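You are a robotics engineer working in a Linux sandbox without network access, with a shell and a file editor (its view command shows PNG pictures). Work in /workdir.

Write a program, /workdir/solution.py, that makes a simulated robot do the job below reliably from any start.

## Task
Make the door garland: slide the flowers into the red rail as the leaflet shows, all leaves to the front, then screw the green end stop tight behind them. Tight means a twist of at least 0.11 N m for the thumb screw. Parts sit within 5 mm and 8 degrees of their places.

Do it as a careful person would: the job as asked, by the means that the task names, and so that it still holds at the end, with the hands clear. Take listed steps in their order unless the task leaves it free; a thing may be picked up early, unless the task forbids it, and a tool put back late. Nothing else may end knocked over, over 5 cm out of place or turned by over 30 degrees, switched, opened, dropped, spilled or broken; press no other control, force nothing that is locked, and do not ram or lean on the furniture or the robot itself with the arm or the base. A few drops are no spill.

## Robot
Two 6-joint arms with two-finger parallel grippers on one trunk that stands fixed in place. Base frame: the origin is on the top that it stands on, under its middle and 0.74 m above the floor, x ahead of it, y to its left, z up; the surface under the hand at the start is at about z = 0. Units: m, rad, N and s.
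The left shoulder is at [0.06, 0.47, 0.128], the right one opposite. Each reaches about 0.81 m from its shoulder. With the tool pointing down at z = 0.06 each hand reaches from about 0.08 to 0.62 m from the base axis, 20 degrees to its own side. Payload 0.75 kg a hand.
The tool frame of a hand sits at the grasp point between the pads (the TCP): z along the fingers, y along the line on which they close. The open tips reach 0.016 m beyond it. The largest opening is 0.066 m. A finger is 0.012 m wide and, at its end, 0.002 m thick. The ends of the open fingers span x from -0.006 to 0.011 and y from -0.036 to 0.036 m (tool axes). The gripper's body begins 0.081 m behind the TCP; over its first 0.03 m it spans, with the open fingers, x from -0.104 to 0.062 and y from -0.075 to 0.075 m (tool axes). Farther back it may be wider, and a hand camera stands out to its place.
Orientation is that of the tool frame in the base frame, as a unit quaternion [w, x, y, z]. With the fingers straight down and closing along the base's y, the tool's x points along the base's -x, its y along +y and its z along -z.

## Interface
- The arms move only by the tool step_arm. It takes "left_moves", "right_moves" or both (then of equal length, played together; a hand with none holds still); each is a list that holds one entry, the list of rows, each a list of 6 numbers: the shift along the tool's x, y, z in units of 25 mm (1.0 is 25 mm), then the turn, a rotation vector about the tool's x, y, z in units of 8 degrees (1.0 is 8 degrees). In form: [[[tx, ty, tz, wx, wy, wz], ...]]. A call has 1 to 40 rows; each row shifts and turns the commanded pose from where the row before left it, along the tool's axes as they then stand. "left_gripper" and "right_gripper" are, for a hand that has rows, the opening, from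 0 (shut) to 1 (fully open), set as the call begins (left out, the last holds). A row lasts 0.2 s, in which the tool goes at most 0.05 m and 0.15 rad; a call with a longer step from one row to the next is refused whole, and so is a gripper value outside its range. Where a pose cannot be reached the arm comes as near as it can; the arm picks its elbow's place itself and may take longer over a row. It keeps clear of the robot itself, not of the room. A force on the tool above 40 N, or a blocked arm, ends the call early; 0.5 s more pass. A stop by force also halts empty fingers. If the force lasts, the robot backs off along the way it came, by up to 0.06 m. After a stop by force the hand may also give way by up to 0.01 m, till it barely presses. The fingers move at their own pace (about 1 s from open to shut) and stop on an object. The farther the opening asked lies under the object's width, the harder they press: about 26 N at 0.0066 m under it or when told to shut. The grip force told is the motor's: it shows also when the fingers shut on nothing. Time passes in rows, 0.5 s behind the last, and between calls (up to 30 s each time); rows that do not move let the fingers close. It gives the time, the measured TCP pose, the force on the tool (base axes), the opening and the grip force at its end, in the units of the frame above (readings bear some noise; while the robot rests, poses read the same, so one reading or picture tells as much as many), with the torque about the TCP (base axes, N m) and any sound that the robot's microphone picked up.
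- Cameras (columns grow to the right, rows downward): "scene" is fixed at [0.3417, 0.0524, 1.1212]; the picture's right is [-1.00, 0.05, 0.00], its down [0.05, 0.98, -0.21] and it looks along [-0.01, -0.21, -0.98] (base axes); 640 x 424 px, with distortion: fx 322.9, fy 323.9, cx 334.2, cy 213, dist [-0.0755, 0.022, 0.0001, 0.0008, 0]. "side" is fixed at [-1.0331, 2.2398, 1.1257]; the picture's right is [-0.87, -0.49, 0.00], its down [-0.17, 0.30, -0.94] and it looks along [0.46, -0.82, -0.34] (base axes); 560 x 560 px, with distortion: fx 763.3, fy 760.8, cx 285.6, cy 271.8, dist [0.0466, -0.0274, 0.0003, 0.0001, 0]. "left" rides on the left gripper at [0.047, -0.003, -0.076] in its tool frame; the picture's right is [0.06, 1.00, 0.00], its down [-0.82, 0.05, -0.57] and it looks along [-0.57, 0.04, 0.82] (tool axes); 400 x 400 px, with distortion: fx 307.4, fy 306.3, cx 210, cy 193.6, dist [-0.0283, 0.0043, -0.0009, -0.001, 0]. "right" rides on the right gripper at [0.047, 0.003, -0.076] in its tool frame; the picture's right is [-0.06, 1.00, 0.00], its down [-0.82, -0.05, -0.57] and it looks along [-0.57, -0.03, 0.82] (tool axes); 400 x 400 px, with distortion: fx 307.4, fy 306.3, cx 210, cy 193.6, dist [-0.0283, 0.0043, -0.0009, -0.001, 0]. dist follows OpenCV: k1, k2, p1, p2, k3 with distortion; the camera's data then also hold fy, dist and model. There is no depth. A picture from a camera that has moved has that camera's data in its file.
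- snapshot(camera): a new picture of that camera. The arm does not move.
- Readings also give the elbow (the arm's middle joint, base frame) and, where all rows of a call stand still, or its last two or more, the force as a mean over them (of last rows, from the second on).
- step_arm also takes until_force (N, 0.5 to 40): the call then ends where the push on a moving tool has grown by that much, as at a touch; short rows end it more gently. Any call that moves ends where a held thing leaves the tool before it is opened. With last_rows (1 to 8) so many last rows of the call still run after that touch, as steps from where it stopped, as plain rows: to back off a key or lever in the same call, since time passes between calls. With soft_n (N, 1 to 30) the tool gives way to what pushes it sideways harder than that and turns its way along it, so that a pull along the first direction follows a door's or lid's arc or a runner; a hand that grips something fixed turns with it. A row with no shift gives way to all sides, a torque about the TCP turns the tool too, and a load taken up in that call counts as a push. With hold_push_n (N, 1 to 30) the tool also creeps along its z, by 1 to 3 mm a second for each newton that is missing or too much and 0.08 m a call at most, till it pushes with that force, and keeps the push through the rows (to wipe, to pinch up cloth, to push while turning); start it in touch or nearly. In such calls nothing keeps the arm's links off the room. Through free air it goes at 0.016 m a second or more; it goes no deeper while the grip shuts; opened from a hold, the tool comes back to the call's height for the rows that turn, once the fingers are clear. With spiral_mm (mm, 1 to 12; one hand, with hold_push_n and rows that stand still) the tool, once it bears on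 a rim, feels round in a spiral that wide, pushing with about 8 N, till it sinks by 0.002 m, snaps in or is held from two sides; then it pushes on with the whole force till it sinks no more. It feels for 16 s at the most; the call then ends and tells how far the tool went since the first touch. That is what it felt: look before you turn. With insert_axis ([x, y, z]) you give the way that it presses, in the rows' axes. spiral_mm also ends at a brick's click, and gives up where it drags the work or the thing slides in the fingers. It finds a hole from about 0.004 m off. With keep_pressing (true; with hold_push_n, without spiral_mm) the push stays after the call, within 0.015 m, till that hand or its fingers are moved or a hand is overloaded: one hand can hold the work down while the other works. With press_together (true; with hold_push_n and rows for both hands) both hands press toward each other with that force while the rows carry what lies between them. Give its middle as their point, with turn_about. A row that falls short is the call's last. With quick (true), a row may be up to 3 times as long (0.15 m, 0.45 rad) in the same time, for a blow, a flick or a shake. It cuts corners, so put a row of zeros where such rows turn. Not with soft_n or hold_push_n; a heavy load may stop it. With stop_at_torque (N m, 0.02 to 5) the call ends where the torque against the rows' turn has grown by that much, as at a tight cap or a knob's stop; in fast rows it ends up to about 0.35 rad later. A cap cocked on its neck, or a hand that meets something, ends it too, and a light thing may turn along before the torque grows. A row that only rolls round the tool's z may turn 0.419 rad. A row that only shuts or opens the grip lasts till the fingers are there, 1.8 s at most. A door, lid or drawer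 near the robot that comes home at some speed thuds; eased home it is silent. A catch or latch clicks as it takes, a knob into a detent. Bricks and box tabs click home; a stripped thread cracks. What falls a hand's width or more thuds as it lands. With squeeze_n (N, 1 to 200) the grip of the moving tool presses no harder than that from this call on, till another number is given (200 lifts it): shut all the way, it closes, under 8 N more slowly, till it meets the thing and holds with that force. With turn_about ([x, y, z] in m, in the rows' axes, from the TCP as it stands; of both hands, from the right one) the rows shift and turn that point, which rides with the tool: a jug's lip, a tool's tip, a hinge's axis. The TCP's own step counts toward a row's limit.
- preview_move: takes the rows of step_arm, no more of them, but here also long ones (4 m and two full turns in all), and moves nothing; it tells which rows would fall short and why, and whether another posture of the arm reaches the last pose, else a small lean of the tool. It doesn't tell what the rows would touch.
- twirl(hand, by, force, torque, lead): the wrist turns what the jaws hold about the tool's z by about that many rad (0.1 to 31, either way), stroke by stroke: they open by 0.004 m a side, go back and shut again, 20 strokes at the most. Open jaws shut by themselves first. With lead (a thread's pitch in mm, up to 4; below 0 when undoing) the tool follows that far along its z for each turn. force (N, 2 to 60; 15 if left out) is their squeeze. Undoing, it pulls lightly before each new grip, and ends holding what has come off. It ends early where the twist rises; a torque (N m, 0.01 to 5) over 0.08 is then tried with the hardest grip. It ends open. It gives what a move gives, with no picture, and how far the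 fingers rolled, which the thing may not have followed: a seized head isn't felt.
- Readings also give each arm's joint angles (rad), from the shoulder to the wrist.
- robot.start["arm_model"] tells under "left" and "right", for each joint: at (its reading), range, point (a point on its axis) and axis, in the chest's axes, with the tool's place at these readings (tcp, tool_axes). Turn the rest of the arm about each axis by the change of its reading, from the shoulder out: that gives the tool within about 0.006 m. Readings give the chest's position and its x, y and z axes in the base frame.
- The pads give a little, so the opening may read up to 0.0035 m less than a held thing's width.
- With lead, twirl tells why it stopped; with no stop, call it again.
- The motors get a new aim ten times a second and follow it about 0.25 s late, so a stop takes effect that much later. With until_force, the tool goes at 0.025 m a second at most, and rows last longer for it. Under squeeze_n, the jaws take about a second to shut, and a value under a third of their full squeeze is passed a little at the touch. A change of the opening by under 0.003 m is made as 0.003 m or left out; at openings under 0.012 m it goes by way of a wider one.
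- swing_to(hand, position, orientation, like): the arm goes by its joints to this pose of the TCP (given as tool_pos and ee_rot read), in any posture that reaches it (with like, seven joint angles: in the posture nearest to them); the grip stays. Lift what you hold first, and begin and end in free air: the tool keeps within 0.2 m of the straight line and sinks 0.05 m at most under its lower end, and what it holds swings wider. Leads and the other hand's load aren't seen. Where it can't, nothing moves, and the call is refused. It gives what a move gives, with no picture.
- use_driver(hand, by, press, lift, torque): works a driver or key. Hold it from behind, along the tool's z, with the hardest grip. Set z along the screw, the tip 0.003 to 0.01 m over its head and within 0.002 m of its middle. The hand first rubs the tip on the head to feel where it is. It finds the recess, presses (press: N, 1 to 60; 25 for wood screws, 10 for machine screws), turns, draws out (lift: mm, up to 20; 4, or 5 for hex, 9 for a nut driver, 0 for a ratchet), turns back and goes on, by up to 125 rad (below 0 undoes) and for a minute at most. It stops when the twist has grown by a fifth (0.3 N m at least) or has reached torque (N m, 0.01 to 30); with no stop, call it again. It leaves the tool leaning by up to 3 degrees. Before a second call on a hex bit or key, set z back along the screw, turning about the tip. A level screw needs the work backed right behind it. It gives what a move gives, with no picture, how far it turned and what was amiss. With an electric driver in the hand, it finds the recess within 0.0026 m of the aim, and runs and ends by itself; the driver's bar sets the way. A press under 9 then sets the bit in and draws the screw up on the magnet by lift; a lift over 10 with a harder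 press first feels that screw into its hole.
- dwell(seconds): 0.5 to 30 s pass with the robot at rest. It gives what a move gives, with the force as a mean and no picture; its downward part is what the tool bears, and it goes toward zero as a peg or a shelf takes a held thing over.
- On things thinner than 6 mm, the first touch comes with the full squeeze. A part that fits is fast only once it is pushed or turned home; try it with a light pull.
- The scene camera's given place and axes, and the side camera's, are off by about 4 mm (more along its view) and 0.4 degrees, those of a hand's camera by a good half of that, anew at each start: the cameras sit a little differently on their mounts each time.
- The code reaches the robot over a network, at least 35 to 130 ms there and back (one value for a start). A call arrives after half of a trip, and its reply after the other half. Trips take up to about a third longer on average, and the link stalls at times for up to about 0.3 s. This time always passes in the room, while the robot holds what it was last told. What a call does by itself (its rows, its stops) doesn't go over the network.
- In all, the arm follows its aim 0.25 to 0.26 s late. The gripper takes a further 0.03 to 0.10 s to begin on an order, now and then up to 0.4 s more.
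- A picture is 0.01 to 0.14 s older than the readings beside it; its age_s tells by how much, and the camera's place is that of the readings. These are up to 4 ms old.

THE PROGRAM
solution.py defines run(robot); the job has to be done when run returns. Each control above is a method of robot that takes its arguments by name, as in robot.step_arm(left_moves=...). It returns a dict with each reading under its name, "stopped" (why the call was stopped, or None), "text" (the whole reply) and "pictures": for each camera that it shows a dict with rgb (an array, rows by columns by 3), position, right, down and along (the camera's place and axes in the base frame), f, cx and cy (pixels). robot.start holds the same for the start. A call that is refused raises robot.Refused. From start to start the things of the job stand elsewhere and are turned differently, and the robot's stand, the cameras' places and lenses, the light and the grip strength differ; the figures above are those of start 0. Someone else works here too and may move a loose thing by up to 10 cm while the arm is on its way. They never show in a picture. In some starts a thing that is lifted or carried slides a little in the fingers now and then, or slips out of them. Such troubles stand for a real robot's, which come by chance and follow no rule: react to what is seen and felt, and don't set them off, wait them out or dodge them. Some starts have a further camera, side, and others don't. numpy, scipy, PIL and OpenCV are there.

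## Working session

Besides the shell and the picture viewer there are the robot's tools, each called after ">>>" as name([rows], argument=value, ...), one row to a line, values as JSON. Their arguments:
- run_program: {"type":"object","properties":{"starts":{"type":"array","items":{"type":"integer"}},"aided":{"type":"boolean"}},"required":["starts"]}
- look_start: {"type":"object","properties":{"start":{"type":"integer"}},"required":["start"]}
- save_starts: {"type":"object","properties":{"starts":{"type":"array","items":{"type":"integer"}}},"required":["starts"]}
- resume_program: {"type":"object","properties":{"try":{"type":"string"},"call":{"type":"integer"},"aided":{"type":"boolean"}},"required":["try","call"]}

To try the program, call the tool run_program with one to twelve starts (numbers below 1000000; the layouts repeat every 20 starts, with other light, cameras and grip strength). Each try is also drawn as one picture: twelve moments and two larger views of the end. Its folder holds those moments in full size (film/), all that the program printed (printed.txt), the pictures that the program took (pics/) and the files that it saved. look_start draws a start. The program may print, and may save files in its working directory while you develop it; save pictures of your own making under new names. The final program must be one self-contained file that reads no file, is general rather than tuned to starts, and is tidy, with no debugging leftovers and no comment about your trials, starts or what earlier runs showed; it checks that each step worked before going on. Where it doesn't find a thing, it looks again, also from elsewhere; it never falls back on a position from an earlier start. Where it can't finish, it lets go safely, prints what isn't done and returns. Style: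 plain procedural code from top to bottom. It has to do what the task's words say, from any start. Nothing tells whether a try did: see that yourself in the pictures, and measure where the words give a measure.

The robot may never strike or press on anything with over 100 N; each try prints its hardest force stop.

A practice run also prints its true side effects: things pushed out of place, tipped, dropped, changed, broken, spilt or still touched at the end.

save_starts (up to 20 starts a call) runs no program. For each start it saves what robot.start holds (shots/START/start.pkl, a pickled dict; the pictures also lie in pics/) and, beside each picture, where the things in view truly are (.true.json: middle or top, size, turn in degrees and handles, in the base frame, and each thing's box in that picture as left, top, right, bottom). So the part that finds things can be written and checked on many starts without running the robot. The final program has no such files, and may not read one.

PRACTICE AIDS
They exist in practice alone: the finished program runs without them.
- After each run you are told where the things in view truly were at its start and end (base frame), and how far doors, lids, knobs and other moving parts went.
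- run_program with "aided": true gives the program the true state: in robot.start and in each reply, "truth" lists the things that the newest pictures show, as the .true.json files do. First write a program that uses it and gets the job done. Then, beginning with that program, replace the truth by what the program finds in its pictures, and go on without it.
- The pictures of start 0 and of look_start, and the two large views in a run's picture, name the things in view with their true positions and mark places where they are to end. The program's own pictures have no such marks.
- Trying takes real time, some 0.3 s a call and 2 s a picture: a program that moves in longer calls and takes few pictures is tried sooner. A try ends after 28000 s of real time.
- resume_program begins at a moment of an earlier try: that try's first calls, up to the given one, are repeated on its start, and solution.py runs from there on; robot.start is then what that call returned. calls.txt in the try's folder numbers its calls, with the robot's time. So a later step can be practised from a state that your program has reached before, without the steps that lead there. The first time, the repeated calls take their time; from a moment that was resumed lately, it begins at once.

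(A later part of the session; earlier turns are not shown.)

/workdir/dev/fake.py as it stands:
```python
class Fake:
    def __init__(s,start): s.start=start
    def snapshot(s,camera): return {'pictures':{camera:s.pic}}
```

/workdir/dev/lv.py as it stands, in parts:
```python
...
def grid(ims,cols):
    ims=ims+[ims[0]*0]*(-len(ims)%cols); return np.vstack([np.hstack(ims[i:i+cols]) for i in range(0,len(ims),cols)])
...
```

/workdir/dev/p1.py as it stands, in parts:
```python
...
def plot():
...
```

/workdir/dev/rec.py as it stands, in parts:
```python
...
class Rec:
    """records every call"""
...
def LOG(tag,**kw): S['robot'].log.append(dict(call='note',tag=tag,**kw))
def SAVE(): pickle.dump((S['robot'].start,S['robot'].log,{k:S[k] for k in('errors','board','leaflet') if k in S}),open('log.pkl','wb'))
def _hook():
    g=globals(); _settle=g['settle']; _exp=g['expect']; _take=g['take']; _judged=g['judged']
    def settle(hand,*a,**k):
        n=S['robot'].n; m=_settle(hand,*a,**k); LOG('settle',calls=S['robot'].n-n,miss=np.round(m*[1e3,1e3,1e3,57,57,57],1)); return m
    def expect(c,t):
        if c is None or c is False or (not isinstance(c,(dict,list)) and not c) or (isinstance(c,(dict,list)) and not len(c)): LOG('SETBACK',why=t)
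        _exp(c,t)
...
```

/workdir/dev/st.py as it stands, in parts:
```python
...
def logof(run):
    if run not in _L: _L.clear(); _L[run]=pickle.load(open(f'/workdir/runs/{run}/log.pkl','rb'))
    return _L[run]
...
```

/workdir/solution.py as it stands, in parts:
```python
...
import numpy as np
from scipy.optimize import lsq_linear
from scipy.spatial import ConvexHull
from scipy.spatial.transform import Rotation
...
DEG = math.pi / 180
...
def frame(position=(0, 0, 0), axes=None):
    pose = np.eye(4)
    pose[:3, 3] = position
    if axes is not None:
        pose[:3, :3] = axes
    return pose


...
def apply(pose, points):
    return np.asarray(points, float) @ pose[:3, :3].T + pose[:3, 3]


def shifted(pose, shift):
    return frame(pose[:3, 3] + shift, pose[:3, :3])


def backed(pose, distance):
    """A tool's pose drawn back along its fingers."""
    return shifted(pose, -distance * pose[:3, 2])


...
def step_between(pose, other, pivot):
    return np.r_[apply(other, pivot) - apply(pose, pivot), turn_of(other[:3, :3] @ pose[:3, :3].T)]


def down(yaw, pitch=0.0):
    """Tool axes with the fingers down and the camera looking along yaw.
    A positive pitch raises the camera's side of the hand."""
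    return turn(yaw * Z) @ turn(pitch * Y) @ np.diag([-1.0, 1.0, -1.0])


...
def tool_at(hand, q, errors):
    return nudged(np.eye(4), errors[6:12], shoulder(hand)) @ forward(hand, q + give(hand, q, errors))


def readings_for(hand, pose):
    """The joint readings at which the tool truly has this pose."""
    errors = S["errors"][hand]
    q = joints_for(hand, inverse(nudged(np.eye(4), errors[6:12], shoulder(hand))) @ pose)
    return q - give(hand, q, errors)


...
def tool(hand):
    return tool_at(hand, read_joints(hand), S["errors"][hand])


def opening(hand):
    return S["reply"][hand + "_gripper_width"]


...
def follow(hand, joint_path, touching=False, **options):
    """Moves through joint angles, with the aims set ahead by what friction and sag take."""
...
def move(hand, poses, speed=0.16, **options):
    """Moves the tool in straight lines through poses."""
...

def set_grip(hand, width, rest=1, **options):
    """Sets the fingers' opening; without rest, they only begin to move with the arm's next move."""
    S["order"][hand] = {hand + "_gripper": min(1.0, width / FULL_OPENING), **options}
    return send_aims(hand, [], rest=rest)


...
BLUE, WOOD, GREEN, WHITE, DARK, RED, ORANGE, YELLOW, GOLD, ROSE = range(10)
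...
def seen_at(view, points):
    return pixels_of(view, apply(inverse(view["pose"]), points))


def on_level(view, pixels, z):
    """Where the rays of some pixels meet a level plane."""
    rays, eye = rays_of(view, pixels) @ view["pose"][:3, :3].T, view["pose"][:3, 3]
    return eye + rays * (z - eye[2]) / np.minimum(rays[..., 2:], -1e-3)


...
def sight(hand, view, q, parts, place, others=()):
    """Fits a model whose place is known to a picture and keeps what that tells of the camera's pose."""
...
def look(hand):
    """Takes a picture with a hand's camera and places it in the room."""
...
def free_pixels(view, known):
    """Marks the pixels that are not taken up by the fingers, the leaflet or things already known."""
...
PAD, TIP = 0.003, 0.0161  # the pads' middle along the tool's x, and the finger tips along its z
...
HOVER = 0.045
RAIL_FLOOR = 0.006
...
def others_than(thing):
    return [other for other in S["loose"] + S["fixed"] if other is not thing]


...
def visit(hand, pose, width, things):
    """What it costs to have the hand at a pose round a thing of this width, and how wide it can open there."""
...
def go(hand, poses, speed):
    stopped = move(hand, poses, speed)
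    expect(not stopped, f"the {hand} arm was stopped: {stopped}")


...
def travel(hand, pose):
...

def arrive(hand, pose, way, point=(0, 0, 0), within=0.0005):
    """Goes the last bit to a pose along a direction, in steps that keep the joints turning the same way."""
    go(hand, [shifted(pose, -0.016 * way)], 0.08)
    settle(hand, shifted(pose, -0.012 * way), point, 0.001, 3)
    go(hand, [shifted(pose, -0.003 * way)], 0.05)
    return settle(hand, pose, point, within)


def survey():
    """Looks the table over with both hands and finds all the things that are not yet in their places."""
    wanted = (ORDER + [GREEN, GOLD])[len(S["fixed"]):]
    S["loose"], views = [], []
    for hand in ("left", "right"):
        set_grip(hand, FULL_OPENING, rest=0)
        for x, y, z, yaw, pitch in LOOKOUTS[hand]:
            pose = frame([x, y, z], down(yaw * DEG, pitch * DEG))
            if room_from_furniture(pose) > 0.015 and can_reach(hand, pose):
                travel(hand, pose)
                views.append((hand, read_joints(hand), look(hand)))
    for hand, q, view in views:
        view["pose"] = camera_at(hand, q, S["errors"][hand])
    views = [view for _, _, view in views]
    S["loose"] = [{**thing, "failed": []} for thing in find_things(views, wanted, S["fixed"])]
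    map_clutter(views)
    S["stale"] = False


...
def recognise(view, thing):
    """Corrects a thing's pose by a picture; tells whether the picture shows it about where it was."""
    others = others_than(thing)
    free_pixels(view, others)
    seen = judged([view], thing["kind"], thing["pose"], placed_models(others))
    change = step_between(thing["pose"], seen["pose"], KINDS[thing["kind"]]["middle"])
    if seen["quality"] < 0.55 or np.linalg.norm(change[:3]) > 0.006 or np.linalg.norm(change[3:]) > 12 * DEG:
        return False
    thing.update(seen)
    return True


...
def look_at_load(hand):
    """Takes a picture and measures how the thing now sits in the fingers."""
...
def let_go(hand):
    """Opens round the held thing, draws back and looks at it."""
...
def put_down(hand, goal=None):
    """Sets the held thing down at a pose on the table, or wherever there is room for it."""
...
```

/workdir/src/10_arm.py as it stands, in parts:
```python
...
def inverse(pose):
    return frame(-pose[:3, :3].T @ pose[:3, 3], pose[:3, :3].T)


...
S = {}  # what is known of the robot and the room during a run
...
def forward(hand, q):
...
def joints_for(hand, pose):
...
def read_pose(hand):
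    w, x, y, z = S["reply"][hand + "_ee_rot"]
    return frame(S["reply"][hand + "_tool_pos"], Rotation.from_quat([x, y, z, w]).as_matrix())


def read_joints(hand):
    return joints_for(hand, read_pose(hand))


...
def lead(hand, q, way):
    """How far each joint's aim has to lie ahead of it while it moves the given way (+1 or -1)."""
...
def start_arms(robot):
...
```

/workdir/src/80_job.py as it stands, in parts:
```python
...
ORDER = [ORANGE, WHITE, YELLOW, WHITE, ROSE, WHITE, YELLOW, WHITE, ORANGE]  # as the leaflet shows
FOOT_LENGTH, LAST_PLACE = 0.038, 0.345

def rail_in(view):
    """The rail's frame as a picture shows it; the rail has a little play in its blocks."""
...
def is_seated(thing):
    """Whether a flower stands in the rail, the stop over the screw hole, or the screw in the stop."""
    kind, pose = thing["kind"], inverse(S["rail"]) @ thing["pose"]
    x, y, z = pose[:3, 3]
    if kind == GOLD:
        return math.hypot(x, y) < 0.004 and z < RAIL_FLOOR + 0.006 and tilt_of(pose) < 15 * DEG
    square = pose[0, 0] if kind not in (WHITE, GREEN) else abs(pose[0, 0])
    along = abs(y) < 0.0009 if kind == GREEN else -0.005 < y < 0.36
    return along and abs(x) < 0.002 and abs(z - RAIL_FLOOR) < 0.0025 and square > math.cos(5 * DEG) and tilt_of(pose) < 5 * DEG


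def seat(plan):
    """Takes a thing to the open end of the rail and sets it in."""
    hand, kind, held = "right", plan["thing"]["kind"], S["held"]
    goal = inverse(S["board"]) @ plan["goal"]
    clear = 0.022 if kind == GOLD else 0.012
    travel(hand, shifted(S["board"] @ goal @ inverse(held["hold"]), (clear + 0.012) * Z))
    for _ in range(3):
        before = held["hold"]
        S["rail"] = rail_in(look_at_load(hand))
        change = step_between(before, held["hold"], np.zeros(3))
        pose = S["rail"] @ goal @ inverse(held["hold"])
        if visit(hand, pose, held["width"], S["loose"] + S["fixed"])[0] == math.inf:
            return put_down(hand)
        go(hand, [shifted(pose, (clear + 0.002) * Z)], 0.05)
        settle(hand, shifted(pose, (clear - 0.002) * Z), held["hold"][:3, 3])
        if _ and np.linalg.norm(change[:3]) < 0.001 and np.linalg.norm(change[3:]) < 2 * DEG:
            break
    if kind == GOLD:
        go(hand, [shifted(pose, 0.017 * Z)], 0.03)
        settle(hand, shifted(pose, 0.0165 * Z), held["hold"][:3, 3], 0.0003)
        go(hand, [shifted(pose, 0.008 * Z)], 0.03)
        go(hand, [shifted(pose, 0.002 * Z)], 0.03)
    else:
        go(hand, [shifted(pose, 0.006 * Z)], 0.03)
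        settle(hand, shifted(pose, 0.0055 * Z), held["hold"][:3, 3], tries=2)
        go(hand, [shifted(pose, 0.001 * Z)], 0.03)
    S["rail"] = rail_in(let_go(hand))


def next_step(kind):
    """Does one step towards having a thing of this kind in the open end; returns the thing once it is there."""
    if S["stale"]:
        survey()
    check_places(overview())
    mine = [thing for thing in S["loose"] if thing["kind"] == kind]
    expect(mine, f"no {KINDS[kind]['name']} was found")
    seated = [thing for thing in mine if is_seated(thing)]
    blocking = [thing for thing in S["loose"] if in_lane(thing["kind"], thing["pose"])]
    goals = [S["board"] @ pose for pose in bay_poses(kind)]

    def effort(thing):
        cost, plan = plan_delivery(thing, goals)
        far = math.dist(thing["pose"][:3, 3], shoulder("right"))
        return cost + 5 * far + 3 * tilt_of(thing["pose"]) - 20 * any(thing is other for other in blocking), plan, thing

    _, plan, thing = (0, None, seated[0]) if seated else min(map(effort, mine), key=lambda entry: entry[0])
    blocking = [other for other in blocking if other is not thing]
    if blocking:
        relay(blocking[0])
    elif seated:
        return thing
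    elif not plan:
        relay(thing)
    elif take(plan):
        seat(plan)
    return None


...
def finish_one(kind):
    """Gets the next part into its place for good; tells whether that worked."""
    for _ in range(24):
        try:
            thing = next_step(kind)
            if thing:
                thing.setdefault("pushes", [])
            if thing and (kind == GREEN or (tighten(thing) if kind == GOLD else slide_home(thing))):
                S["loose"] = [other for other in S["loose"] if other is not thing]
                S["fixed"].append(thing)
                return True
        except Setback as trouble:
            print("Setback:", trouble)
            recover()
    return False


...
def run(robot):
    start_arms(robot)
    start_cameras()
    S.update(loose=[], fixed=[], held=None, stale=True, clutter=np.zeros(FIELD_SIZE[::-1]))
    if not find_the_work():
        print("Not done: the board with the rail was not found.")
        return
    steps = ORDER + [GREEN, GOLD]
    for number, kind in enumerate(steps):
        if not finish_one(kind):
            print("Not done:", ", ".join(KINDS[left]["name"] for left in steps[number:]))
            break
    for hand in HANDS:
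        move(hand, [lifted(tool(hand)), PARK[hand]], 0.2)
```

```bash
cd /workdir; head -c 600 runs/009_start39/calls.txt; echo; sed -n 126,127p runs/009_start39/calls.txt | cut -c1-400; cat > dev/m2.py <<'E'
exec(open('/workdir/dev/st.py').read())
np.set_printoptions(linewidth=200,suppress=True)
start,log,_=logof(sys.argv[1]); a,b=map(int,sys.argv[2:4]); R=Fake(start); start_arms(R)
h='right'; cmd=forward(h,S['aim'][h]); f=lambda v:' '.join(f'{x*1000:6.1f}' for x in v); pq=np.zeros(6); pa=pq
for e in log:
    if e['call']=='note' or e.get('hand')!=h: continue
    if 'mv' in e:
        m=e['mv']; cmd=cmd@inverse(forward(h,m['a0']))@forward(h,m['a1'])
    S['reply']=e['out']; q=read_joints(h); A=joints_for(h,cmd); j=np.array(e['out']['right_joint angles'])[[0,1,3,4,5,6]]
    if a<=e['n']<=b: print(e['n'],e['rows'],'dA',f(A-pa),'| dj',' '.join(f'{x*1000:4.0f}' for x in j-pq),'| lead',f(A-q))
    pq=j; pa=A
E
python dev/m2.py 009_start39 112 170
```

```text
1 2.4 s step_arm
2 4.6 s step_arm
3 4.7 s snapshot
4 6.9 s step_arm
5 7.0 s snapshot
6 14.5 s step_arm
7 14.6 s snapshot
8 16.9 s step_arm
9 17.1 s snapshot
10 19.8 s step_arm
11 19.9 s snapshot
12 24.8 s step_arm
13 24.9 s snapshot
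14 29.0 s step_arm
15 30.8 s step_arm
16 30.9 s snapshot
17 33.6 s step_arm
18 33.7 s snapshot
19 41.8 s step_arm
20 41.9 s snapshot
21 44.4 s step_arm
22 44.5 s snapshot
23 46.6 s step_arm
24 46.7 s snapshot
25 49.2 s step_arm
26 49.3 s snapshot
27 54.6 s step_arm
28 54.8 s snapshot
29 56.9 s step_arm
30 57.0 s snapshot
31 58.3 s snapshot
32 64.2 s step_arm
33 64.
126 256.9 s step_arm
127 257.9 s step_arm
112 3 dA   -4.2   65.0   48.5    2.7 -108.0  -15.9 | dj   -4   70   45    5 -106  -20 | lead   -3.6   -4.2   -2.2    1.2    1.8   -3.0
113 2 dA   -0.0    5.6    7.6   -5.6  -14.4   14.4 | dj   -2    5    9    0  -16    8 | lead   -2.3   -3.4   -2.2   -6.2    2.0    5.1
114 2 dA    6.7   23.2   13.3   -1.0  -35.6    3.6 | dj    4   26   15   -5  -40    7 | lead   -0.3   -6.3   -5.3   -0.1    7.5   -2.0
115 2 dA   -8.4    4.9    1.1    7.3   -6.5  -12.0 | dj    0    9    0    0    2   -2 | lead   -8.4  -10.2   -3.3    7.2   -1.5  -10.7
116 2 dA   -1.8    0.0   -0.0    2.4   -2.2   -4.3 | dj   -7    0    0   12   -7  -13 | lead   -2.4  -10.0   -4.5   -1.3    4.8   -1.0
117 2 dA   11.4    0.0    0.0  -10.2   -1.1   14.6 | dj    7    0    0   -9    0   15 | lead    1.1   -9.0   -5.2   -3.3    3.7   -1.0
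118 2 dA   -7.7    0.0   -0.0    4.7   -1.7   -9.8 | dj    0    0    0    0   -2   -3 | lead   -5.6   -8.6   -5.7    0.7    3.8   -6.6
119 8 dA    0.0    0.0    0.0    0.0    0.0    0.0 | dj   -2    0    0    0   -2    0 | lead   -5.3  -10.4   -3.9    3.2    4.4  -10.7
120 4 dA   -0.9  -75.4  -45.6   -6.6   84.6   -0.3 | dj   -2  -56  -29   -5   79    0 | lead   -3.4  -28.6  -20.9   -0.7   10.3   -7.4
121 34 dA  200.7  410.4 -526.1    6.8  150.6 -2800.6 | dj  198  386 -545    4  164 -2807 | lead    0.9   -5.9   -1.1    1.6   -2.3   -2.5
123 3 dA  -14.5    9.6   25.1   18.3  -46.2  -20.3 | dj   -7    9   28   14  -51  -12 | lead   -5.0   -4.4   -4.3    3.9    1.0   -6.2
124 2 dA   -0.6    7.8    2.4    2.4   -8.6   -3.9 | dj   -6   10    0    7   -5   -9 | lead   -2.6   -7.2   -1.9    0.9   -1.6   -3.4
125 2 dA    5.2   -0.0    0.0   -6.3   -0.0    7.5 | dj    0    0    0    0    0    0 | lead    2.7   -7.4   -2.0   -5.4   -1.3    4.1
126 2 dA    1.6    0.0    0.0   -1.6   -0.0    1.6 | dj    0    0    2    0   -3    0 | lead    3.7   -6.6   -5.4   -4.9    3.2    4.6
127 2 dA    3.3    0.0    0.0   -0.0   -5.4    1.1 | dj    7    0    2   -9   -4   11 | lead    1.2   -7.2   -5.0    2.1    0.9   -4.8
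128 2 dA   -9.2  -35.5  -14.0    2.7    9.5   -4.5 | dj   -3    0   -4    5    5   -7 | lead   -4.9  -42.0  -16.1    0.3    4.4   -3.1
130 2 dA    6.0   -8.9  -10.9   -5.9   19.1    6.3 | dj   -2   -9   -3   -3   11    3 | lead    2.3  -42.3  -23.7   -4.7   13.6    1.2
131 2 dA    0.1   42.5    0.4   -0.9   -9.3   -5.6 | dj    2    7   -4    0   -4   -3 | lead    1.4   -7.9  -20.0   -3.8    6.9   -1.6
132 2 dA    0.9    4.0    0.0    3.7   10.8    5.5 | dj    2    6   -2    0    9    3 | lead    1.7   -9.8  -15.1   -0.0    7.0    1.4
133 2 dA   -0.0    1.1   -0.0    0.6    0.0   -5.2 | dj    0    1    0    0    2    0 | lead    1.2   -9.2  -16.0    0.4    6.3   -2.8
134 2 dA   -0.0    1.7   21.7    1.1  -28.5   -0.5 | dj    0    0    7    0  -23    0 | lead    1.4   -7.7   -2.5    0.9    2.1   -3.8
135 2 dA   -0.0    0.8    4.9    0.0   -0.5   -0.0 | dj    0    0    9    0   -7    0 | lead    1.6   -6.3   -8.8    0.2   10.3   -3.5
136 2 dA    0.3   11.8  -18.3    0.0  -13.2   -1.2 | dj    0   12   -7    0   -3    2 | lead   -0.2   -6.8  -18.1    2.3   -1.5   -7.6
137 4 dA    0.0    0.0    0.0    0.0    0.0    0.0 | dj    0    0    0    0   -7    0 | lead    0.4   -7.3  -18.3   -0.2    5.2   -6.8
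138 4 dA   -4.8  -73.5  -41.3   -6.5   78.9    9.9 | dj   -2  -40  -35   -7   71    7 | lead   -3.8  -40.4  -24.4    3.2   12.9   -6.6
139 3 dA   -1.7  -27.8  -31.2    9.2   69.7  -12.7 | dj    0  -26  -35    5   77   -9 | lead   -2.3  -43.3  -19.0    4.9    4.6   -6.8
142 34 dA    5.5   23.9   41.9  -17.7  -18.9 3159.5 | dj    0  -12   23  -11  -14 3152 | lead    0.6   -6.8   -0.4   -0.3   -1.2   -2.0
144 3 dA   -5.7   45.6   46.8   -0.5  -87.6   -8.1 | dj   -2   44   49    2  -87  -10 | lead   -3.4   -4.5   -3.3   -4.0   -0.5    0.0
145 2 dA    5.5    8.5    2.9    0.1  -11.4   11.7 | dj    0   12    0    0   -9    7 | lead    1.3   -8.1    0.5   -2.5   -4.2    2.8
146 2 dA    0.3   11.5   14.4   -2.0  -30.4   -6.6 | dj    2   10   16    2  -31   -2 | lead    1.4   -6.6   -0.4   -3.9   -3.5   -1.2
147 2 dA    0.1    6.6    3.9   -1.4   -8.2    0.0 | dj    2    6    5   -9   -9    5 | lead    0.3   -6.2   -2.1    0.9   -2.0   -4.5
148 2 dA   -5.4   -0.0   -0.0    3.9   -1.1    0.1 | dj   -4    1    5    7   -7   -1 | lead   -1.7   -7.1   -8.1   -0.4    3.7   -3.3
149 2 dA    5.5  -33.6  -19.3    0.1    8.6   -2.0 | dj    0   -1   -7   -3    5   -2 | lead    3.1  -39.6  -20.5    0.3    6.2   -1.3
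150 2 dA    4.3    0.0    0.0   -0.0    1.2    6.4 | dj    7    0    0    0    0    3 | lead    0.8  -37.7  -21.2    2.7    8.7    0.1
151 2 dA   -9.5    0.0   -0.1   -0.5    0.9   -7.1 | dj   -3    0    0    0    0   -3 | lead   -7.0  -38.5  -21.2    2.1   10.1   -5.1
152 8 dA    0.0    0.0    0.0    0.0    0.0    0.0 | dj   -4    0   -3    3    5   -4 | lead   -2.2  -38.2  -17.6   -2.2    6.0   -1.4
153 4 dA   -5.1  -34.3  -30.1   -0.7   62.6    1.1 | dj   -3  -28  -34   -5   67    2 | lead   -5.0  -45.5  -13.5    3.3    1.2   -1.9
154 6 dA    5.6   17.4   27.0    3.5   -5.1   -2.5 | dj    0  -25   18    5   -5   -5 | lead    1.7   -4.9   -3.2    0.5   -0.4    2.1
156 3 dA    5.4   24.4    0.6  -17.0  -18.3    8.2 | dj    3   25    3  -12  -23    9 | lead    2.9   -2.1   -8.9   -4.7    5.5    0.4
157 2 dA    4.1    9.2    0.1   -1.5   -6.1    1.1 | dj    7   10    2   -7   -4    3 | lead    1.5   -4.6   -7.5   -0.1    1.8    0.7
158 2 dA   -7.3    0.0   -0.0    8.6   -2.3   -0.0 | dj   -2    0   -2    9   -1    0 | lead   -5.0   -4.3   -8.7    1.7    2.7   -0.6
159 2 dA   -0.0    0.0   -0.0   -5.6   -1.0   -4.8 | dj   -3    2    0    0   -4   -5 | lead   -1.4   -6.6   -7.1   -3.9    4.1   -1.6
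160 2 dA    5.9  -37.7    5.8   -1.4    6.6    4.7 | dj    0   -2    2    0    7    2 | lead    4.8  -43.5   -3.8   -5.5    4.3    1.8
161 2 dA    2.0   -5.9    0.0   -1.4  -11.1    1.5 | dj    2   -5    0   -2   -5   -2 | lead    4.6  -42.9   -3.6   -6.4   -1.4    6.5
163 2 dA    3.2   -5.2  -19.2   -9.1   14.6    4.1 | dj    5   -9   -2  -12    5    9 | lead    3.7  -39.0  -22.1   -3.4    9.6   -0.0
164 2 dA   -6.8   46.2   19.9    7.8  -13.3   -7.2 | dj    0    7    7    5  -10   -6 | lead   -2.8   -0.6   -7.9   -1.1    3.6   -0.6
165 2 dA   -0.0    1.1    0.0   -4.2   -2.5    8.5 | dj   -4    5    2   -5    0    9 | lead   -0.1   -4.5   -9.3   -1.1    3.5    0.5
166 2 dA    5.9  -35.3  -18.6    3.4    9.2   -8.3 | dj    2    0   -5    5    1   -5 | lead    2.8  -39.7  -22.1    0.3    7.0   -7.5
167 2 dA   -6.6   39.3   23.5    1.0  -21.0   -1.8 | dj    2    6    5    0  -15   -2 | lead   -5.2   -4.2   -5.1    0.9    4.3   -6.4
168 2 dA    0.0    1.3    1.5   -0.0    7.8    0.0 | dj    0    1    0    0    5    2 | lead   -5.3   -6.0   -3.5    0.6    7.0   -5.0
169 2 dA   -1.5    0.0   -0.0    0.1   -7.0    4.4 | dj   -2    2    0    0    0    0 | lead   -4.7   -6.8   -4.6    0.5    1.8   -2.4
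170 2 dA   -0.0    7.6    7.8   -0.0  -15.1   -4.4 | dj   -2    2   12    0  -19   -4 | lead   -2.9   -2.5   -7.2   -0.2    4.1   -1.9
```

```bash
cd /workdir; cat > dev/m3.py <<'E'
exec(open('/workdir/dev/st.py').read())
import matplotlib; matplotlib.use('Agg'); import matplotlib.pyplot as P
runs=sys.argv[1:]; F,ax=P.subplots(len(runs),6,figsize=(18,3.3*len(runs)),squeeze=False)
for r,run_ in enumerate(runs):
  start,log,_=logof(run_); R=Fake(start); start_arms(R)
  h='right'; cmd=forward(h,S['aim'][h]); pq=None; D=[]
  for e in log:
    if e['call']=='note' or e.get('hand')!=h: continue
    if 'mv' in e:
        m=e['mv']; cmd=cmd@inverse(forward(h,m['a0']))@forward(h,m['a1'])
    S['reply']=e['out']; q=np.array(e['out']['right_joint angles'])[[0,1,3,4,5,6]]-0; A=joints_for(h,cmd); qq=read_joints(h)
    if e['out']['stopped']: cmd=read_pose(h)
    if pq is not None and 'mv' in e and e['rows']<=4: D.append((A-qq+(q-pq)-lead(h,qq,0),q-pq))
    pq=q
  D=np.array(D)*1000
  for j in range(6):
    a=ax[r,j]; L=[20,50,30,20,20,20][j]; a.plot(D[:,0,j],D[:,1,j],'.'); a.set_xlim(-L,L); a.set_ylim(-L,L); a.plot([-L,L],[-L,L],'k',lw=.4); a.grid()
P.tight_layout(); P.savefig('v/m.png',dpi=80)
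E
python dev/m3.py 009_start39 009_start22
```

```text
Traceback (most recent call last):
  File "/workdir/dev/m3.py", line 2, in <module>
    import matplotlib; matplotlib.use('Agg'); import matplotlib.pyplot as P
    ^^^^^^^^^^^^^^^^^
ModuleNotFoundError: No module named 'matplotlib'
```

View /workdir/v/m.png

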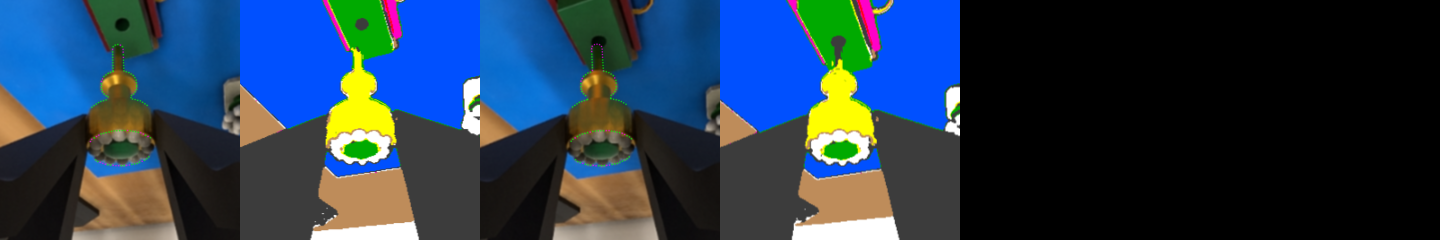

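```bash
cd /workdir; cat > dev/plot.py <<'E'
import cv2,numpy as np
def scatter(x,y,xr,yr,title='',size=(250,250),diag=False,line=False,col=(200,0,0),im=None,grid=(5,5)):
    W,H=size; f=lambda a,b:(int((a-xr[0])/(xr[1]-xr[0])*W),int(H-(b-yr[0])/(yr[1]-yr[0])*H))
    if im is None:
        im=np.full((H,W,3),255,np.uint8)
        for g in np.arange(np.ceil(xr[0]/grid[0])*grid[0],xr[1],grid[0]): cv2.line(im,f(g,yr[0]),f(g,yr[1]),(120,)*3 if abs(g)<1e-9 else (225,)*3)
        for g in np.arange(np.ceil(yr[0]/grid[1])*grid[1],yr[1],grid[1]): cv2.line(im,f(xr[0],g),f(xr[1],g),(120,)*3 if abs(g)<1e-9 else (225,)*3)
        cv2.rectangle(im,(0,0),(W-1,H-1),(0,0,0)); cv2.putText(im,title,(4,14),0,.45,(0,0,0))
    if diag: cv2.line(im,f(xr[0],xr[0]),f(xr[1],xr[1]),(0,160,0))
    P=[f(a,b) for a,b in zip(x,y)]
    for p in P: cv2.circle(im,p,2,col,-1)
    if line:
        for a,b in zip(P,P[1:]): cv2.line(im,a,b,col)
    return im
E
sed -i 's/^import matplotlib.*/exec(open("dev\/plot.py").read())/; s/^runs=.*/runs=sys.argv[1:]; ims=[]/; s/^    a=ax.*/    L=[20,45,30,20,20,20][j]; ims.append(scatter(D[:,0,j],D[:,1,j],(-L,L),(-L,L),f"q{j}",diag=True))/; s/^P.tight.*/cv2.imwrite("v\/m.png",grid(ims,6))/' dev/m3.py; python dev/m3.py 009_start39 009_start22
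```

```text
(no output)
```

View /workdir/v/m.png

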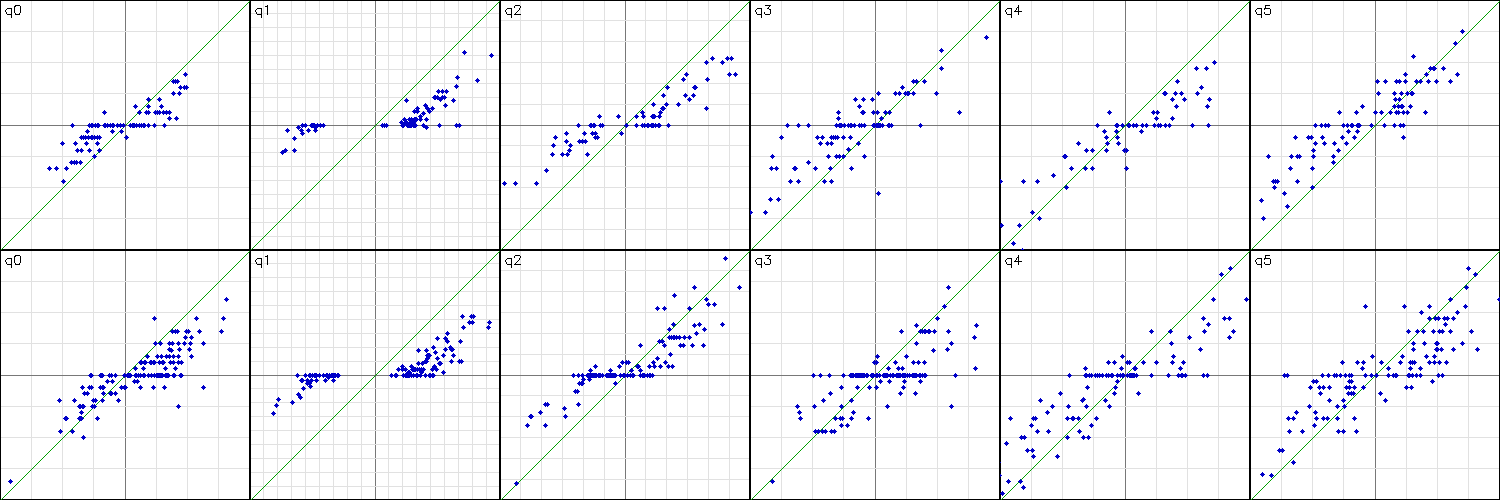

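```bash
cd /workdir
python - <<'E'
import re
def sub(f,a,b):
    s=open(f).read(); assert s.count(a)==1,(f,a,s.count(a)); open(f,'w').write(s.replace(a,b))
def between(f,a,b,new):
    s=open(f).read(); i=s.index(a); j=s.index(b,i); open(f,'w').write(s[:i]+new+s[j:])
open('dev/ed.py','w').write('''def sub(f,a,b):
    f='/workdir/src/'+[n for n in __import__('os').listdir('/workdir/src') if n.startswith(str(f))][0]
    s=open(f).read(); assert s.count(a)==1,(f,a,s.count(a)); open(f,'w').write(s.replace(a,b))
def between(f,a,b,new):
    f='/workdir/src/'+[n for n in __import__('os').listdir('/workdir/src') if n.startswith(str(f))][0]
    s=open(f).read(); i=s.index(a); j=s.index(b,i+1) if b else len(s); open(f,'w').write(s[:i]+new+s[j:])
''')
exec(open('dev/ed.py').read())
between(10,'def settle(','def set_grip','''def settle(hand, pose, point=(0, 0, 0), within=0.0005, tries=5, slack=None):
    """Corrects in small steps till a point of the tool is in place; along the direction slack it matters little.
    Each joint that moves lands a little off, the shoulder and the elbow most when turned back, so few are used."""
    scale = np.diag([1, 1, 0.6, 0.06, 0.06, 0.06])
    if slack is not None:
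        scale[:3, :3] = np.eye(3) - 0.85 * np.outer(slack, slack)
    for _ in range(tries):
        here, q, way = tool(hand), read_joints(hand), S["way"][hand]
        miss = scale @ step_between(here, pose, point)
        if np.linalg.norm(miss[:3]) < within and np.linalg.norm(miss[3:]) < 3 * within:
            break
        slopes = scale @ np.column_stack([step_between(here, tool_at(hand, q + 1e-5 * axis, S["errors"][hand]), point)
                                          for axis in np.eye(6)]) / 1e-5

        def likely_miss(step):
            scatter = 0.002 * (step != 0) * (1 + (step * way < 0) * np.array([0, 1, 1, 0, 0, 0]))
            return np.sum((miss - slopes @ step) ** 2) + np.sum((slopes * scatter) ** 2)

        step = min((used * np.linalg.lstsq(slopes * used, miss, rcond=None)[0]
                    for used in map(np.array, np.ndindex((2,) * 6)) if used[:5].any()), key=likely_miss)
        if follow(hand, [q + step]):
            break
        stuck = (np.abs(step) > 0.0004) & ((read_joints(hand) - q) * step < 0.3 * step ** 2)
        S["aim"][hand] -= stuck * (0.3 * step + 0.08 * np.sign(step) * (lead(hand, q, 1) - lead(hand, q, -1)))
    return step_between(tool(hand), pose, point)


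''')
sub('00','from scipy.optimize import lsq_linear\n','')
sub(70,'settle(hand, shifted(pose, -0.012 * way), point, 0.001, 3)','settle(hand, shifted(pose, -0.012 * way), point, 0.001, 3, way)')
sub(70,'within=0.0005):','within=0.0006):')
sub(70,'wanted = (ORDER + [GREEN, GOLD])[len(S["fixed"]):]','wanted = STEPS[len(S["fixed"]):]')
sub(80,'FOOT_LENGTH, LAST_PLACE = 0.038, 0.345','STEPS = ORDER + [GREEN, GOLD]\nFOOT_LENGTH, LAST_PLACE = 0.038, 0.345\nSTOP_HEIGHT, SHANK_LENGTH = 0.015, 0.018')
sub(80,'''    steps = ORDER + [GREEN, GOLD]
    for number, kind in enumerate(steps):''','''    for number, kind in enumerate(STEPS):''')
sub(80,'for left in steps[','for left in STEPS[')
sub(80,'abs(y) < 0.0009 if','abs(y) < 0.0025 if')
between(80,'def seat(','def next_step','''def hover_over_bay(goal, height):
    """Holds the load over its place till it sits still in the fingers. Returns the tool's pose for that place,
    or None if the load has turned so far that the hand would not fit there."""
    held = S["held"]
    travel("right", shifted(S["board"] @ goal @ inverse(held["hold"]), (height + 0.014) * Z))
    for attempt in range(3):
        before = held["hold"]
        S["rail"] = rail_in(look_at_load("right"))
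        change = step_between(before, held["hold"], np.zeros(3))
        pose = S["rail"] @ goal @ inverse(held["hold"])
        if visit("right", pose, held["width"], S["loose"] + S["fixed"])[0] == math.inf:
            return None
        if attempt and np.linalg.norm(change[:3]) < 0.001 and np.linalg.norm(change[3:]) < 2 * DEG:
            break
        go("right", [shifted(pose, (height + 0.003) * Z)], 0.05)
        settle("right", shifted(pose, height * Z), held["hold"][:3, 3], 0.0008, 3, Z)
    return pose


def lower_screw(goal):
    """Feels the held screw into the stop's hole and brings it over the thread; tells whether it went in.
    Where the tip lands on the stop instead, its height is known, and so its place along the line of sight."""
    held, stop = S["held"], S["fixed"][-1]
    axes, tip = (S["rail"] @ goal @ inverse(held["hold"]))[:3, :3], held["hold"][:3, 3]

    def tip_at(place):
        return frame(place - axes @ tip, axes)

    view = look("right")
    for _ in range(8):
        recognise(view, stop)
        mouth = apply(stop["pose"], STOP_HEIGHT * Z)
        go("right", [tip_at(mouth + 0.004 * Z)], 0.03)
        settle("right", tip_at(mouth + 0.002 * Z), tip, 0.0004, 6, Z)
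        stopped = move("right", [shifted(tool("right"), (mouth[2] - 0.004 - apply(tool("right"), tip)[2]) * Z)], 0.03)
        view = look("right")
        depth = mouth[2] - apply(view["tool"], tip)[2]
        LOG('touch', depth=depth, off=apply(view["tool"], tip) - mouth)
        if depth > 0.0024 and not stopped:
            thread = apply(S["rail"], RAIL_FLOOR * Z)
            go("right", [tip_at(thread + 0.006 * Z)], 0.03)
            settle("right", tip_at(thread + 0.004 * Z), tip, 0.0005, 4, Z)
            go("right", [tip_at(thread + 0.001 * Z)], 0.03)
            return True
        landed = on_level(view, seen_at(view, apply(view["tool"], tip)), mouth[2])
        tip = (tip + apply(inverse(view["tool"]), landed)) / 2
        go("right", [shifted(tool("right"), 0.012 * Z)], 0.04)
        before = held["hold"]
        view = look_at_load("right")
        if np.linalg.norm(held["hold"][:3, 3] - before[:3, 3]) > 0.0015:
            axes, tip = (S["rail"] @ goal @ inverse(held["hold"]))[:3, :3], held["hold"][:3, 3]
    return False


def seat(plan):
    """Takes the held thing to the open end of the rail and sets it in."""
    held, goal = S["held"], inverse(S["board"]) @ plan["goal"]
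    pose = hover_over_bay(goal, 0.024 if held["kind"] == GOLD else 0.011)
    if pose is None:
        return put_down("right")
    if held["kind"] == GOLD:
        expect(lower_screw(goal), "the screw did not go into its hole")
    else:
        go("right", [shifted(pose, 0.007 * Z)], 0.03)
        settle("right", shifted(pose, 0.0055 * Z), held["hold"][:3, 3], tries=4, slack=Z)
        go("right", [shifted(pose, 0.001 * Z)], 0.03)
    S["rail"] = rail_in(let_go("right"))


''')
sub(70,'''    others = others_than(thing)
    free_pixels(view, others)''','''    others = others_than(thing)
    if S["held"]:
        others.append({"kind": S["held"]["kind"], "pose": view["tool"] @ S["held"]["hold"]})
    free_pixels(view, others)''')
E
cat > dev/t_screw.py <<'E'
_run=run
def in_lane(*a): return False
def twist(): return read_pose('right')[:3,2]@S['reply']['right_wrist_torque']
def roll(by,dz=0,**kw):
    h='right'; q=read_joints(h); q2=readings_for(h,shifted(tool(h),-dz*Z)) if dz else q.copy(); q2[5]=q[5]+by; n=1+int(abs(by)/.14)
    return follow(h,[q+(q2-q)*t for t in np.arange(1,n+1)/n],touching=True,**kw)
def tighten(screw):
    h='right'; R=S['robot']
    def where():
        s=R.snapshot(camera=h); t=[t for t in s.get('truth') or [] if 'screw' in t['name']]; return [(t['centre'],t['yaw'],t['tilt']) for t in t]
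    spot=apply(S['rail'],[0,0,.006+.032+TIP]); q=readings_for(h,frame(spot,down(90*DEG)))
    pose=frame(spot,down(90*DEG+q[5]+2.7))
    set_grip(h,.036,rest=0); travel(h,backed(pose,HOVER)); arrive(h,pose,-Z,(0,0,TIP),.0004)
    print('set',where()); hard=0
    for k in range(9):
        roll(.2,rest=3); base=twist(); set_grip(h,0,rest=6,squeeze_n=6); T=[]; w=opening(h)
        for j in range(5):
            roll(1.0,rest=3); T.append(twist())
        print(k,round(base,2),w,np.round(T,2),np.round((tool(h)[:3,3]-spot)*1000,1),where())
        set_grip(h,.034,rest=3); roll(-2.7-read_joints(h)[5]); settle(h,pose,(0,0,TIP),.0005,4,Z)
        hard=hard+1 if np.median(T)<-.13 else 0
        if hard==2: break
    for sq in (3,6,9,12,16,200):
        roll(.1,rest=3); base=twist(); set_grip(h,0,rest=6,squeeze_n=sq); T=[]
        for j in range(4): roll(.17,rest=3); T.append(twist())
        print(sq,S['reply']['right_finger_force'],round(base,2),np.round(T,2),where(),[l for l in S['reply']['text'].split('\n') if 'sound' in l or 'crack' in l]); set_grip(h,.034,rest=3)
    move(h,[shifted(tool(h),.05*Z)]); print('end',where())
    raise KeyError
def run(robot):
    STEPS[:]=[GREEN,GOLD]+ORDER
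    try: _run(Rec(robot))
    except KeyError: pass
    finally: SAVE()
E
sed -i 's/for _ in range(24):/for _ in range(14):/' src/80_job.py
cat src/*.py dev/rec.py dev/t_screw.py > solution.py; python -c "import ast;ast.parse(open('solution.py').read())"
```

```text
(no output)
```

>>> run_program(starts=[39,28], aided=true)

```text
start 39: the program ran to its end; ended at 521 s after 260 calls; force stops 0; side effects: none; picture: runs/010_start39/film.png
truly, at the start (base frame, m): marigold slider middle [0.52, -0.326, 0.017], turned 6.0 degrees; jasmine slider middle [0.524, 0.229, 0.016], turned -37.0 degrees; marigold slider middle [0.395, 0.03, 0.029], turned 171.0 degrees; jasmine slider middle [0.409, -0.178, 0.028], turned 139.0 degrees; rose slider middle [0.378, 0.278, 0.029], turned -83.0 degrees; jasmine slider middle [0.376, -0.257, 0.028], turned 92.0 degrees; marigold slider middle [0.174, -0.125, 0.01], turned -16.0 degrees; jasmine slider middle [0.502, 0.291, 0.016], turned 131.0 degrees; marigold slider middle [0.425, -0.061, 0.029], turned -93.0 degrees; end stop middle [0.263, -0.298, 0.02], turned -82.0 degrees; thumb screw middle [0.333, -0.308, 0.04], turned 90.0 degrees; garland rail middle [0.324, 0.012, 0.019], turned -90.0 degrees; door garland board middle [0.353, -0.028, 0.017], turned -90.0 degrees; door garland leaflet middle [0.609, -0.022, 0.133], turned -89.0 degrees
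truly, at the end (base frame, m): marigold slider middle [0.52, -0.326, 0.017], turned 6.0 degrees; jasmine slider middle [0.524, 0.229, 0.016], turned -37.0 degrees; marigold slider middle [0.404, 0.039, 0.029], turned 157.0 degrees; jasmine slider middle [0.41, -0.165, 0.028], turned 138.0 degrees; rose slider middle [0.381, 0.291, 0.029], turned -83.0 degrees; jasmine slider middle [0.376, -0.244, 0.028], turned 92.0 degrees; marigold slider middle [0.174, -0.125, 0.01], turned -16.0 degrees; jasmine slider middle [0.503, 0.291, 0.016], turned 129.0 degrees; marigold slider middle [0.426, -0.048, 0.029], turned -93.0 degrees; end stop middle [0.295, -0.12, 0.033], turned 64.0 degrees; thumb screw middle [0.296, -0.119, 0.046], turned 78.0 degrees; door garland board middle [0.354, -0.014, 0.017], turned -90.0 degrees; garland rail middle [0.374, 0.036, 0.022], turned -115.0 degrees; silk kerchief middle [0.362, 0.459, 0.026], its own corners [[0.254, 0.44, 0.064], [0.275, 0.555, 0.0], [0.502, 0.421, 0.001], [0.413, 0.335, 0.036]], 27% lying open; door garland leaflet middle [0.609, -0.022, 0.133], turned -89.0 degrees; red tape gun middle [0.361, 0.663, 0.029], turned 2.0 degrees
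set [([0.319, -0.162, 0.042], 104.0, 0)]
0 -0.0 0.0247 [-0.11 -0.07 -0.08 -0.   -0.1 ] [-1.6 -0.2 -2.2] [([0.317, -0.162, 0.042], -176.0, 1)]
1 0.02 0.0244 [-0.07 -0.01 -0.03 -0.01 -0.05] [-0.6  0.2 -1.5] [([0.318, -0.163, 0.041], -101.0, 1)]
2 -0.08 0.0242 [-0.08 -0.08  0.07 -0.01 -0.1 ] [-0.4  0.2  1.3] [([0.318, -0.162, 0.041], -22.0, 0)]
3 0.01 0.0247 [-0.    0.01 -0.03  0.02  0.01] [0.2 0.9 1.7] [([0.318, -0.162, 0.04], 51.0, 0)]
4 -0.01 0.0242 [-0.06 -0.05 -0.03 -0.05 -0.13] [-0.3 -0.1 -2.1] [([0.318, -0.162, 0.039], 128.0, 1)]
5 0.04 0.0244 [-0.12 -0.12 -0.08 -0.09 -0.07] [-0.4  0.4 -0.1] [([0.318, -0.163, 0.039], 106.0, 0)]
6 0.01 0.0244 [-0.07  0.03 -0.13 -0.03  0.  ] [ 2.6 -1.1  4.4] [([0.33, -0.149, 0.046], 106.0, 22)]
7 -0.05 0.0004 [-0.01 -0.02 -0.03 -0.03  0.  ] [-2.6  0.9 -4.6] [([0.296, -0.119, 0.046], 78.0, 3)]
8 0.04 0.0 [-0.02 -0.07 -0.01 -0.08  0.03] [-0.   0.5  0.7] [([0.296, -0.119, 0.046], 78.0, 3)]
3 0.1 0.01 [ 0.01 -0.02  0.   -0.06] [([0.296, -0.119, 0.046], 78.0, 3)] []
6 24.3 -0.02 [-0.01 -0.04  0.   -0.07] [([0.296, -0.119, 0.046], 78.0, 3)] []
9 15.7 -0.04 [ 0.01 -0.04 -0.02 -0.01] [([0.296, -0.119, 0.046], 78.0, 3)] []
12 16.0 0.01 [-0.04 -0.02 -0.04 -0.04] [([0.296, -0.119, 0.046], 78.0, 3)] []
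16 15.4 0.01 [-0.04 -0.04 -0.02  0.01] [([0.296, -0.119, 0.046], 78.0, 3)] []
200 24.2 -0.04 [-0.04 -0.01 -0.04 -0.03] [([0.296, -0.119, 0.046], 78.0, 3)] []
end [([0.296, -0.119, 0.046], 78.0, 3)]

start 28: the program ran to its end; ended at 503 s after 259 calls; force stops 0; side effects: none; picture: runs/010_start28/film.png
truly, at the start (base frame, m): marigold slider middle [0.185, -0.198, 0.017], turned 178.0 degrees; jasmine slider middle [0.432, 0.265, 0.028], turned -32.0 degrees; marigold slider middle [0.422, 0.042, 0.029], turned -90.0 degrees; jasmine slider middle [0.255, -0.203, 0.028], turned -1.0 degrees; rose slider middle [0.422, 0.182, 0.029], turned -90.0 degrees; jasmine slider middle [0.235, -0.103, 0.028], turned -178.0 degrees; marigold slider middle [0.391, -0.307, 0.029], turned 165.0 degrees; jasmine slider middle [0.545, 0.273, 0.016], turned 151.0 degrees; marigold slider middle [0.445, -0.155, 0.029], turned 168.0 degrees; end stop middle [0.263, -0.298, 0.02], turned -82.0 degrees; thumb screw middle [0.333, -0.308, 0.04], turned 90.0 degrees; garland rail middle [0.324, 0.012, 0.019], turned -90.0 degrees; door garland board middle [0.353, -0.028, 0.017], turned -90.0 degrees; door garland leaflet middle [0.623, 0.0, 0.133], turned -90.0 degrees
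truly, at the end (base frame, m): marigold slider middle [0.185, -0.198, 0.017], turned 178.0 degrees; jasmine slider middle [0.434, 0.271, 0.028], turned -32.0 degrees; marigold slider middle [0.425, 0.048, 0.029], turned -90.0 degrees; jasmine slider middle [0.258, -0.198, 0.028], turned -1.0 degrees; rose slider middle [0.425, 0.188, 0.029], turned -90.0 degrees; jasmine slider middle [0.238, -0.098, 0.028], turned -178.0 degrees; marigold slider middle [0.394, -0.302, 0.029], turned 165.0 degrees; jasmine slider middle [0.545, 0.273, 0.016], turned 151.0 degrees; marigold slider middle [0.448, -0.149, 0.029], turned 168.0 degrees; end stop middle [0.36, -0.152, 0.032], turned 99.0 degrees; thumb screw middle [0.359, -0.152, 0.046], turned 102.0 degrees; door garland board middle [0.356, -0.022, 0.017], turned -90.0 degrees; garland rail middle [0.332, 0.021, 0.026], turned -79.0 degrees; silk kerchief middle [0.362, 0.459, 0.026], its own corners [[0.254, 0.44, 0.064], [0.275, 0.555, 0.0], [0.502, 0.421, 0.001], [0.413, 0.335, 0.036]], 27% lying open; door garland leaflet middle [0.623, 0.0, 0.133], turned -90.0 degrees; red tape gun middle [0.361, 0.663, 0.029], turned 2.0 degrees
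set [([0.318, -0.162, 0.042], 105.0, 0)]
0 -0.07 0.0248 [-0.08 -0.05 -0.09 -0.01 -0.05] [-1.  -1.3  0.3] [([0.317, -0.163, 0.042], -169.0, 1)]
1 0.01 0.0244 [-0.01 -0.04  0.02 -0.01 -0.01] [-0.6 -0.6  1. ] [([0.317, -0.163, 0.041], -96.0, 0)]
2 -0.05 0.024 [-0.08 -0.01 -0.01 -0.01 -0.02] [-0.5  0.2  1.2] [([0.317, -0.163, 0.041], -20.0, 0)]
3 -0.01 0.0248 [ 0.01  0.02 -0.07 -0.03 -0.  ] [-0.5  0.3  1.1] [([0.318, -0.163, 0.04], 54.0, 0)]
4 -0.0 0.0244 [-0.1  -0.11 -0.06  0.02 -0.01] [-0.4  0.8  1.2] [([0.317, -0.162, 0.039], 135.0, 0)]
5 -0.09 0.0244 [-0.04 -0.07 -0.14 -0.04 -0.06] [-0.3 -0.   1.7] [([0.318, -0.162, 0.039], 104.0, 0)]
6 -0.04 0.0248 [-0.12 -0.13 -0.11 -0.05 -0.04] [-0.3 -0.6 -1.7] [([0.317, -0.162, 0.039], 101.0, 0)]
7 0.0 0.0244 [-0.14 -0.09 -0.07 -0.03 -0.06] [-0.3  0.4  2.2] [([0.318, -0.162, 0.039], 99.0, 0)]
8 -0.05 0.0248 [-0.14 -0.08 -0.11 -0.08 -0.11] [-0.6  0.7 -1.1] [([0.317, -0.162, 0.039], 97.0, 0)]
3 0.2 -0.02 [-0.11 -0.05 -0.07 -0.01] [([0.317, -0.162, 0.04], 97.0, 2)] []
6 5.1 0.01 [-0.1  -0.06 -0.23 -0.16] [([0.319, -0.159, 0.039], 97.0, 0)] []
9 8.8 -0.07 [-0.16 -0.13 -0.1  -0.16] [([0.323, -0.155, 0.04], 96.0, 4)] []
12 9.5 -0.08 [-0.21 -0.17 -0.1  -0.13] [([0.325, -0.155, 0.041], 96.0, 9)] []
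16 25.8 0.01 [-0.12 -0.22 -0.02 -0.07] [([0.345, -0.157, 0.046], 97.0, 0)] []
200 26.2 -0.01 [-0.05 -0.04 -0.07 -0.06] [([0.347, -0.159, 0.046], 97.0, 0)] []
end [([0.359, -0.152, 0.046], 102.0, 0)]
```

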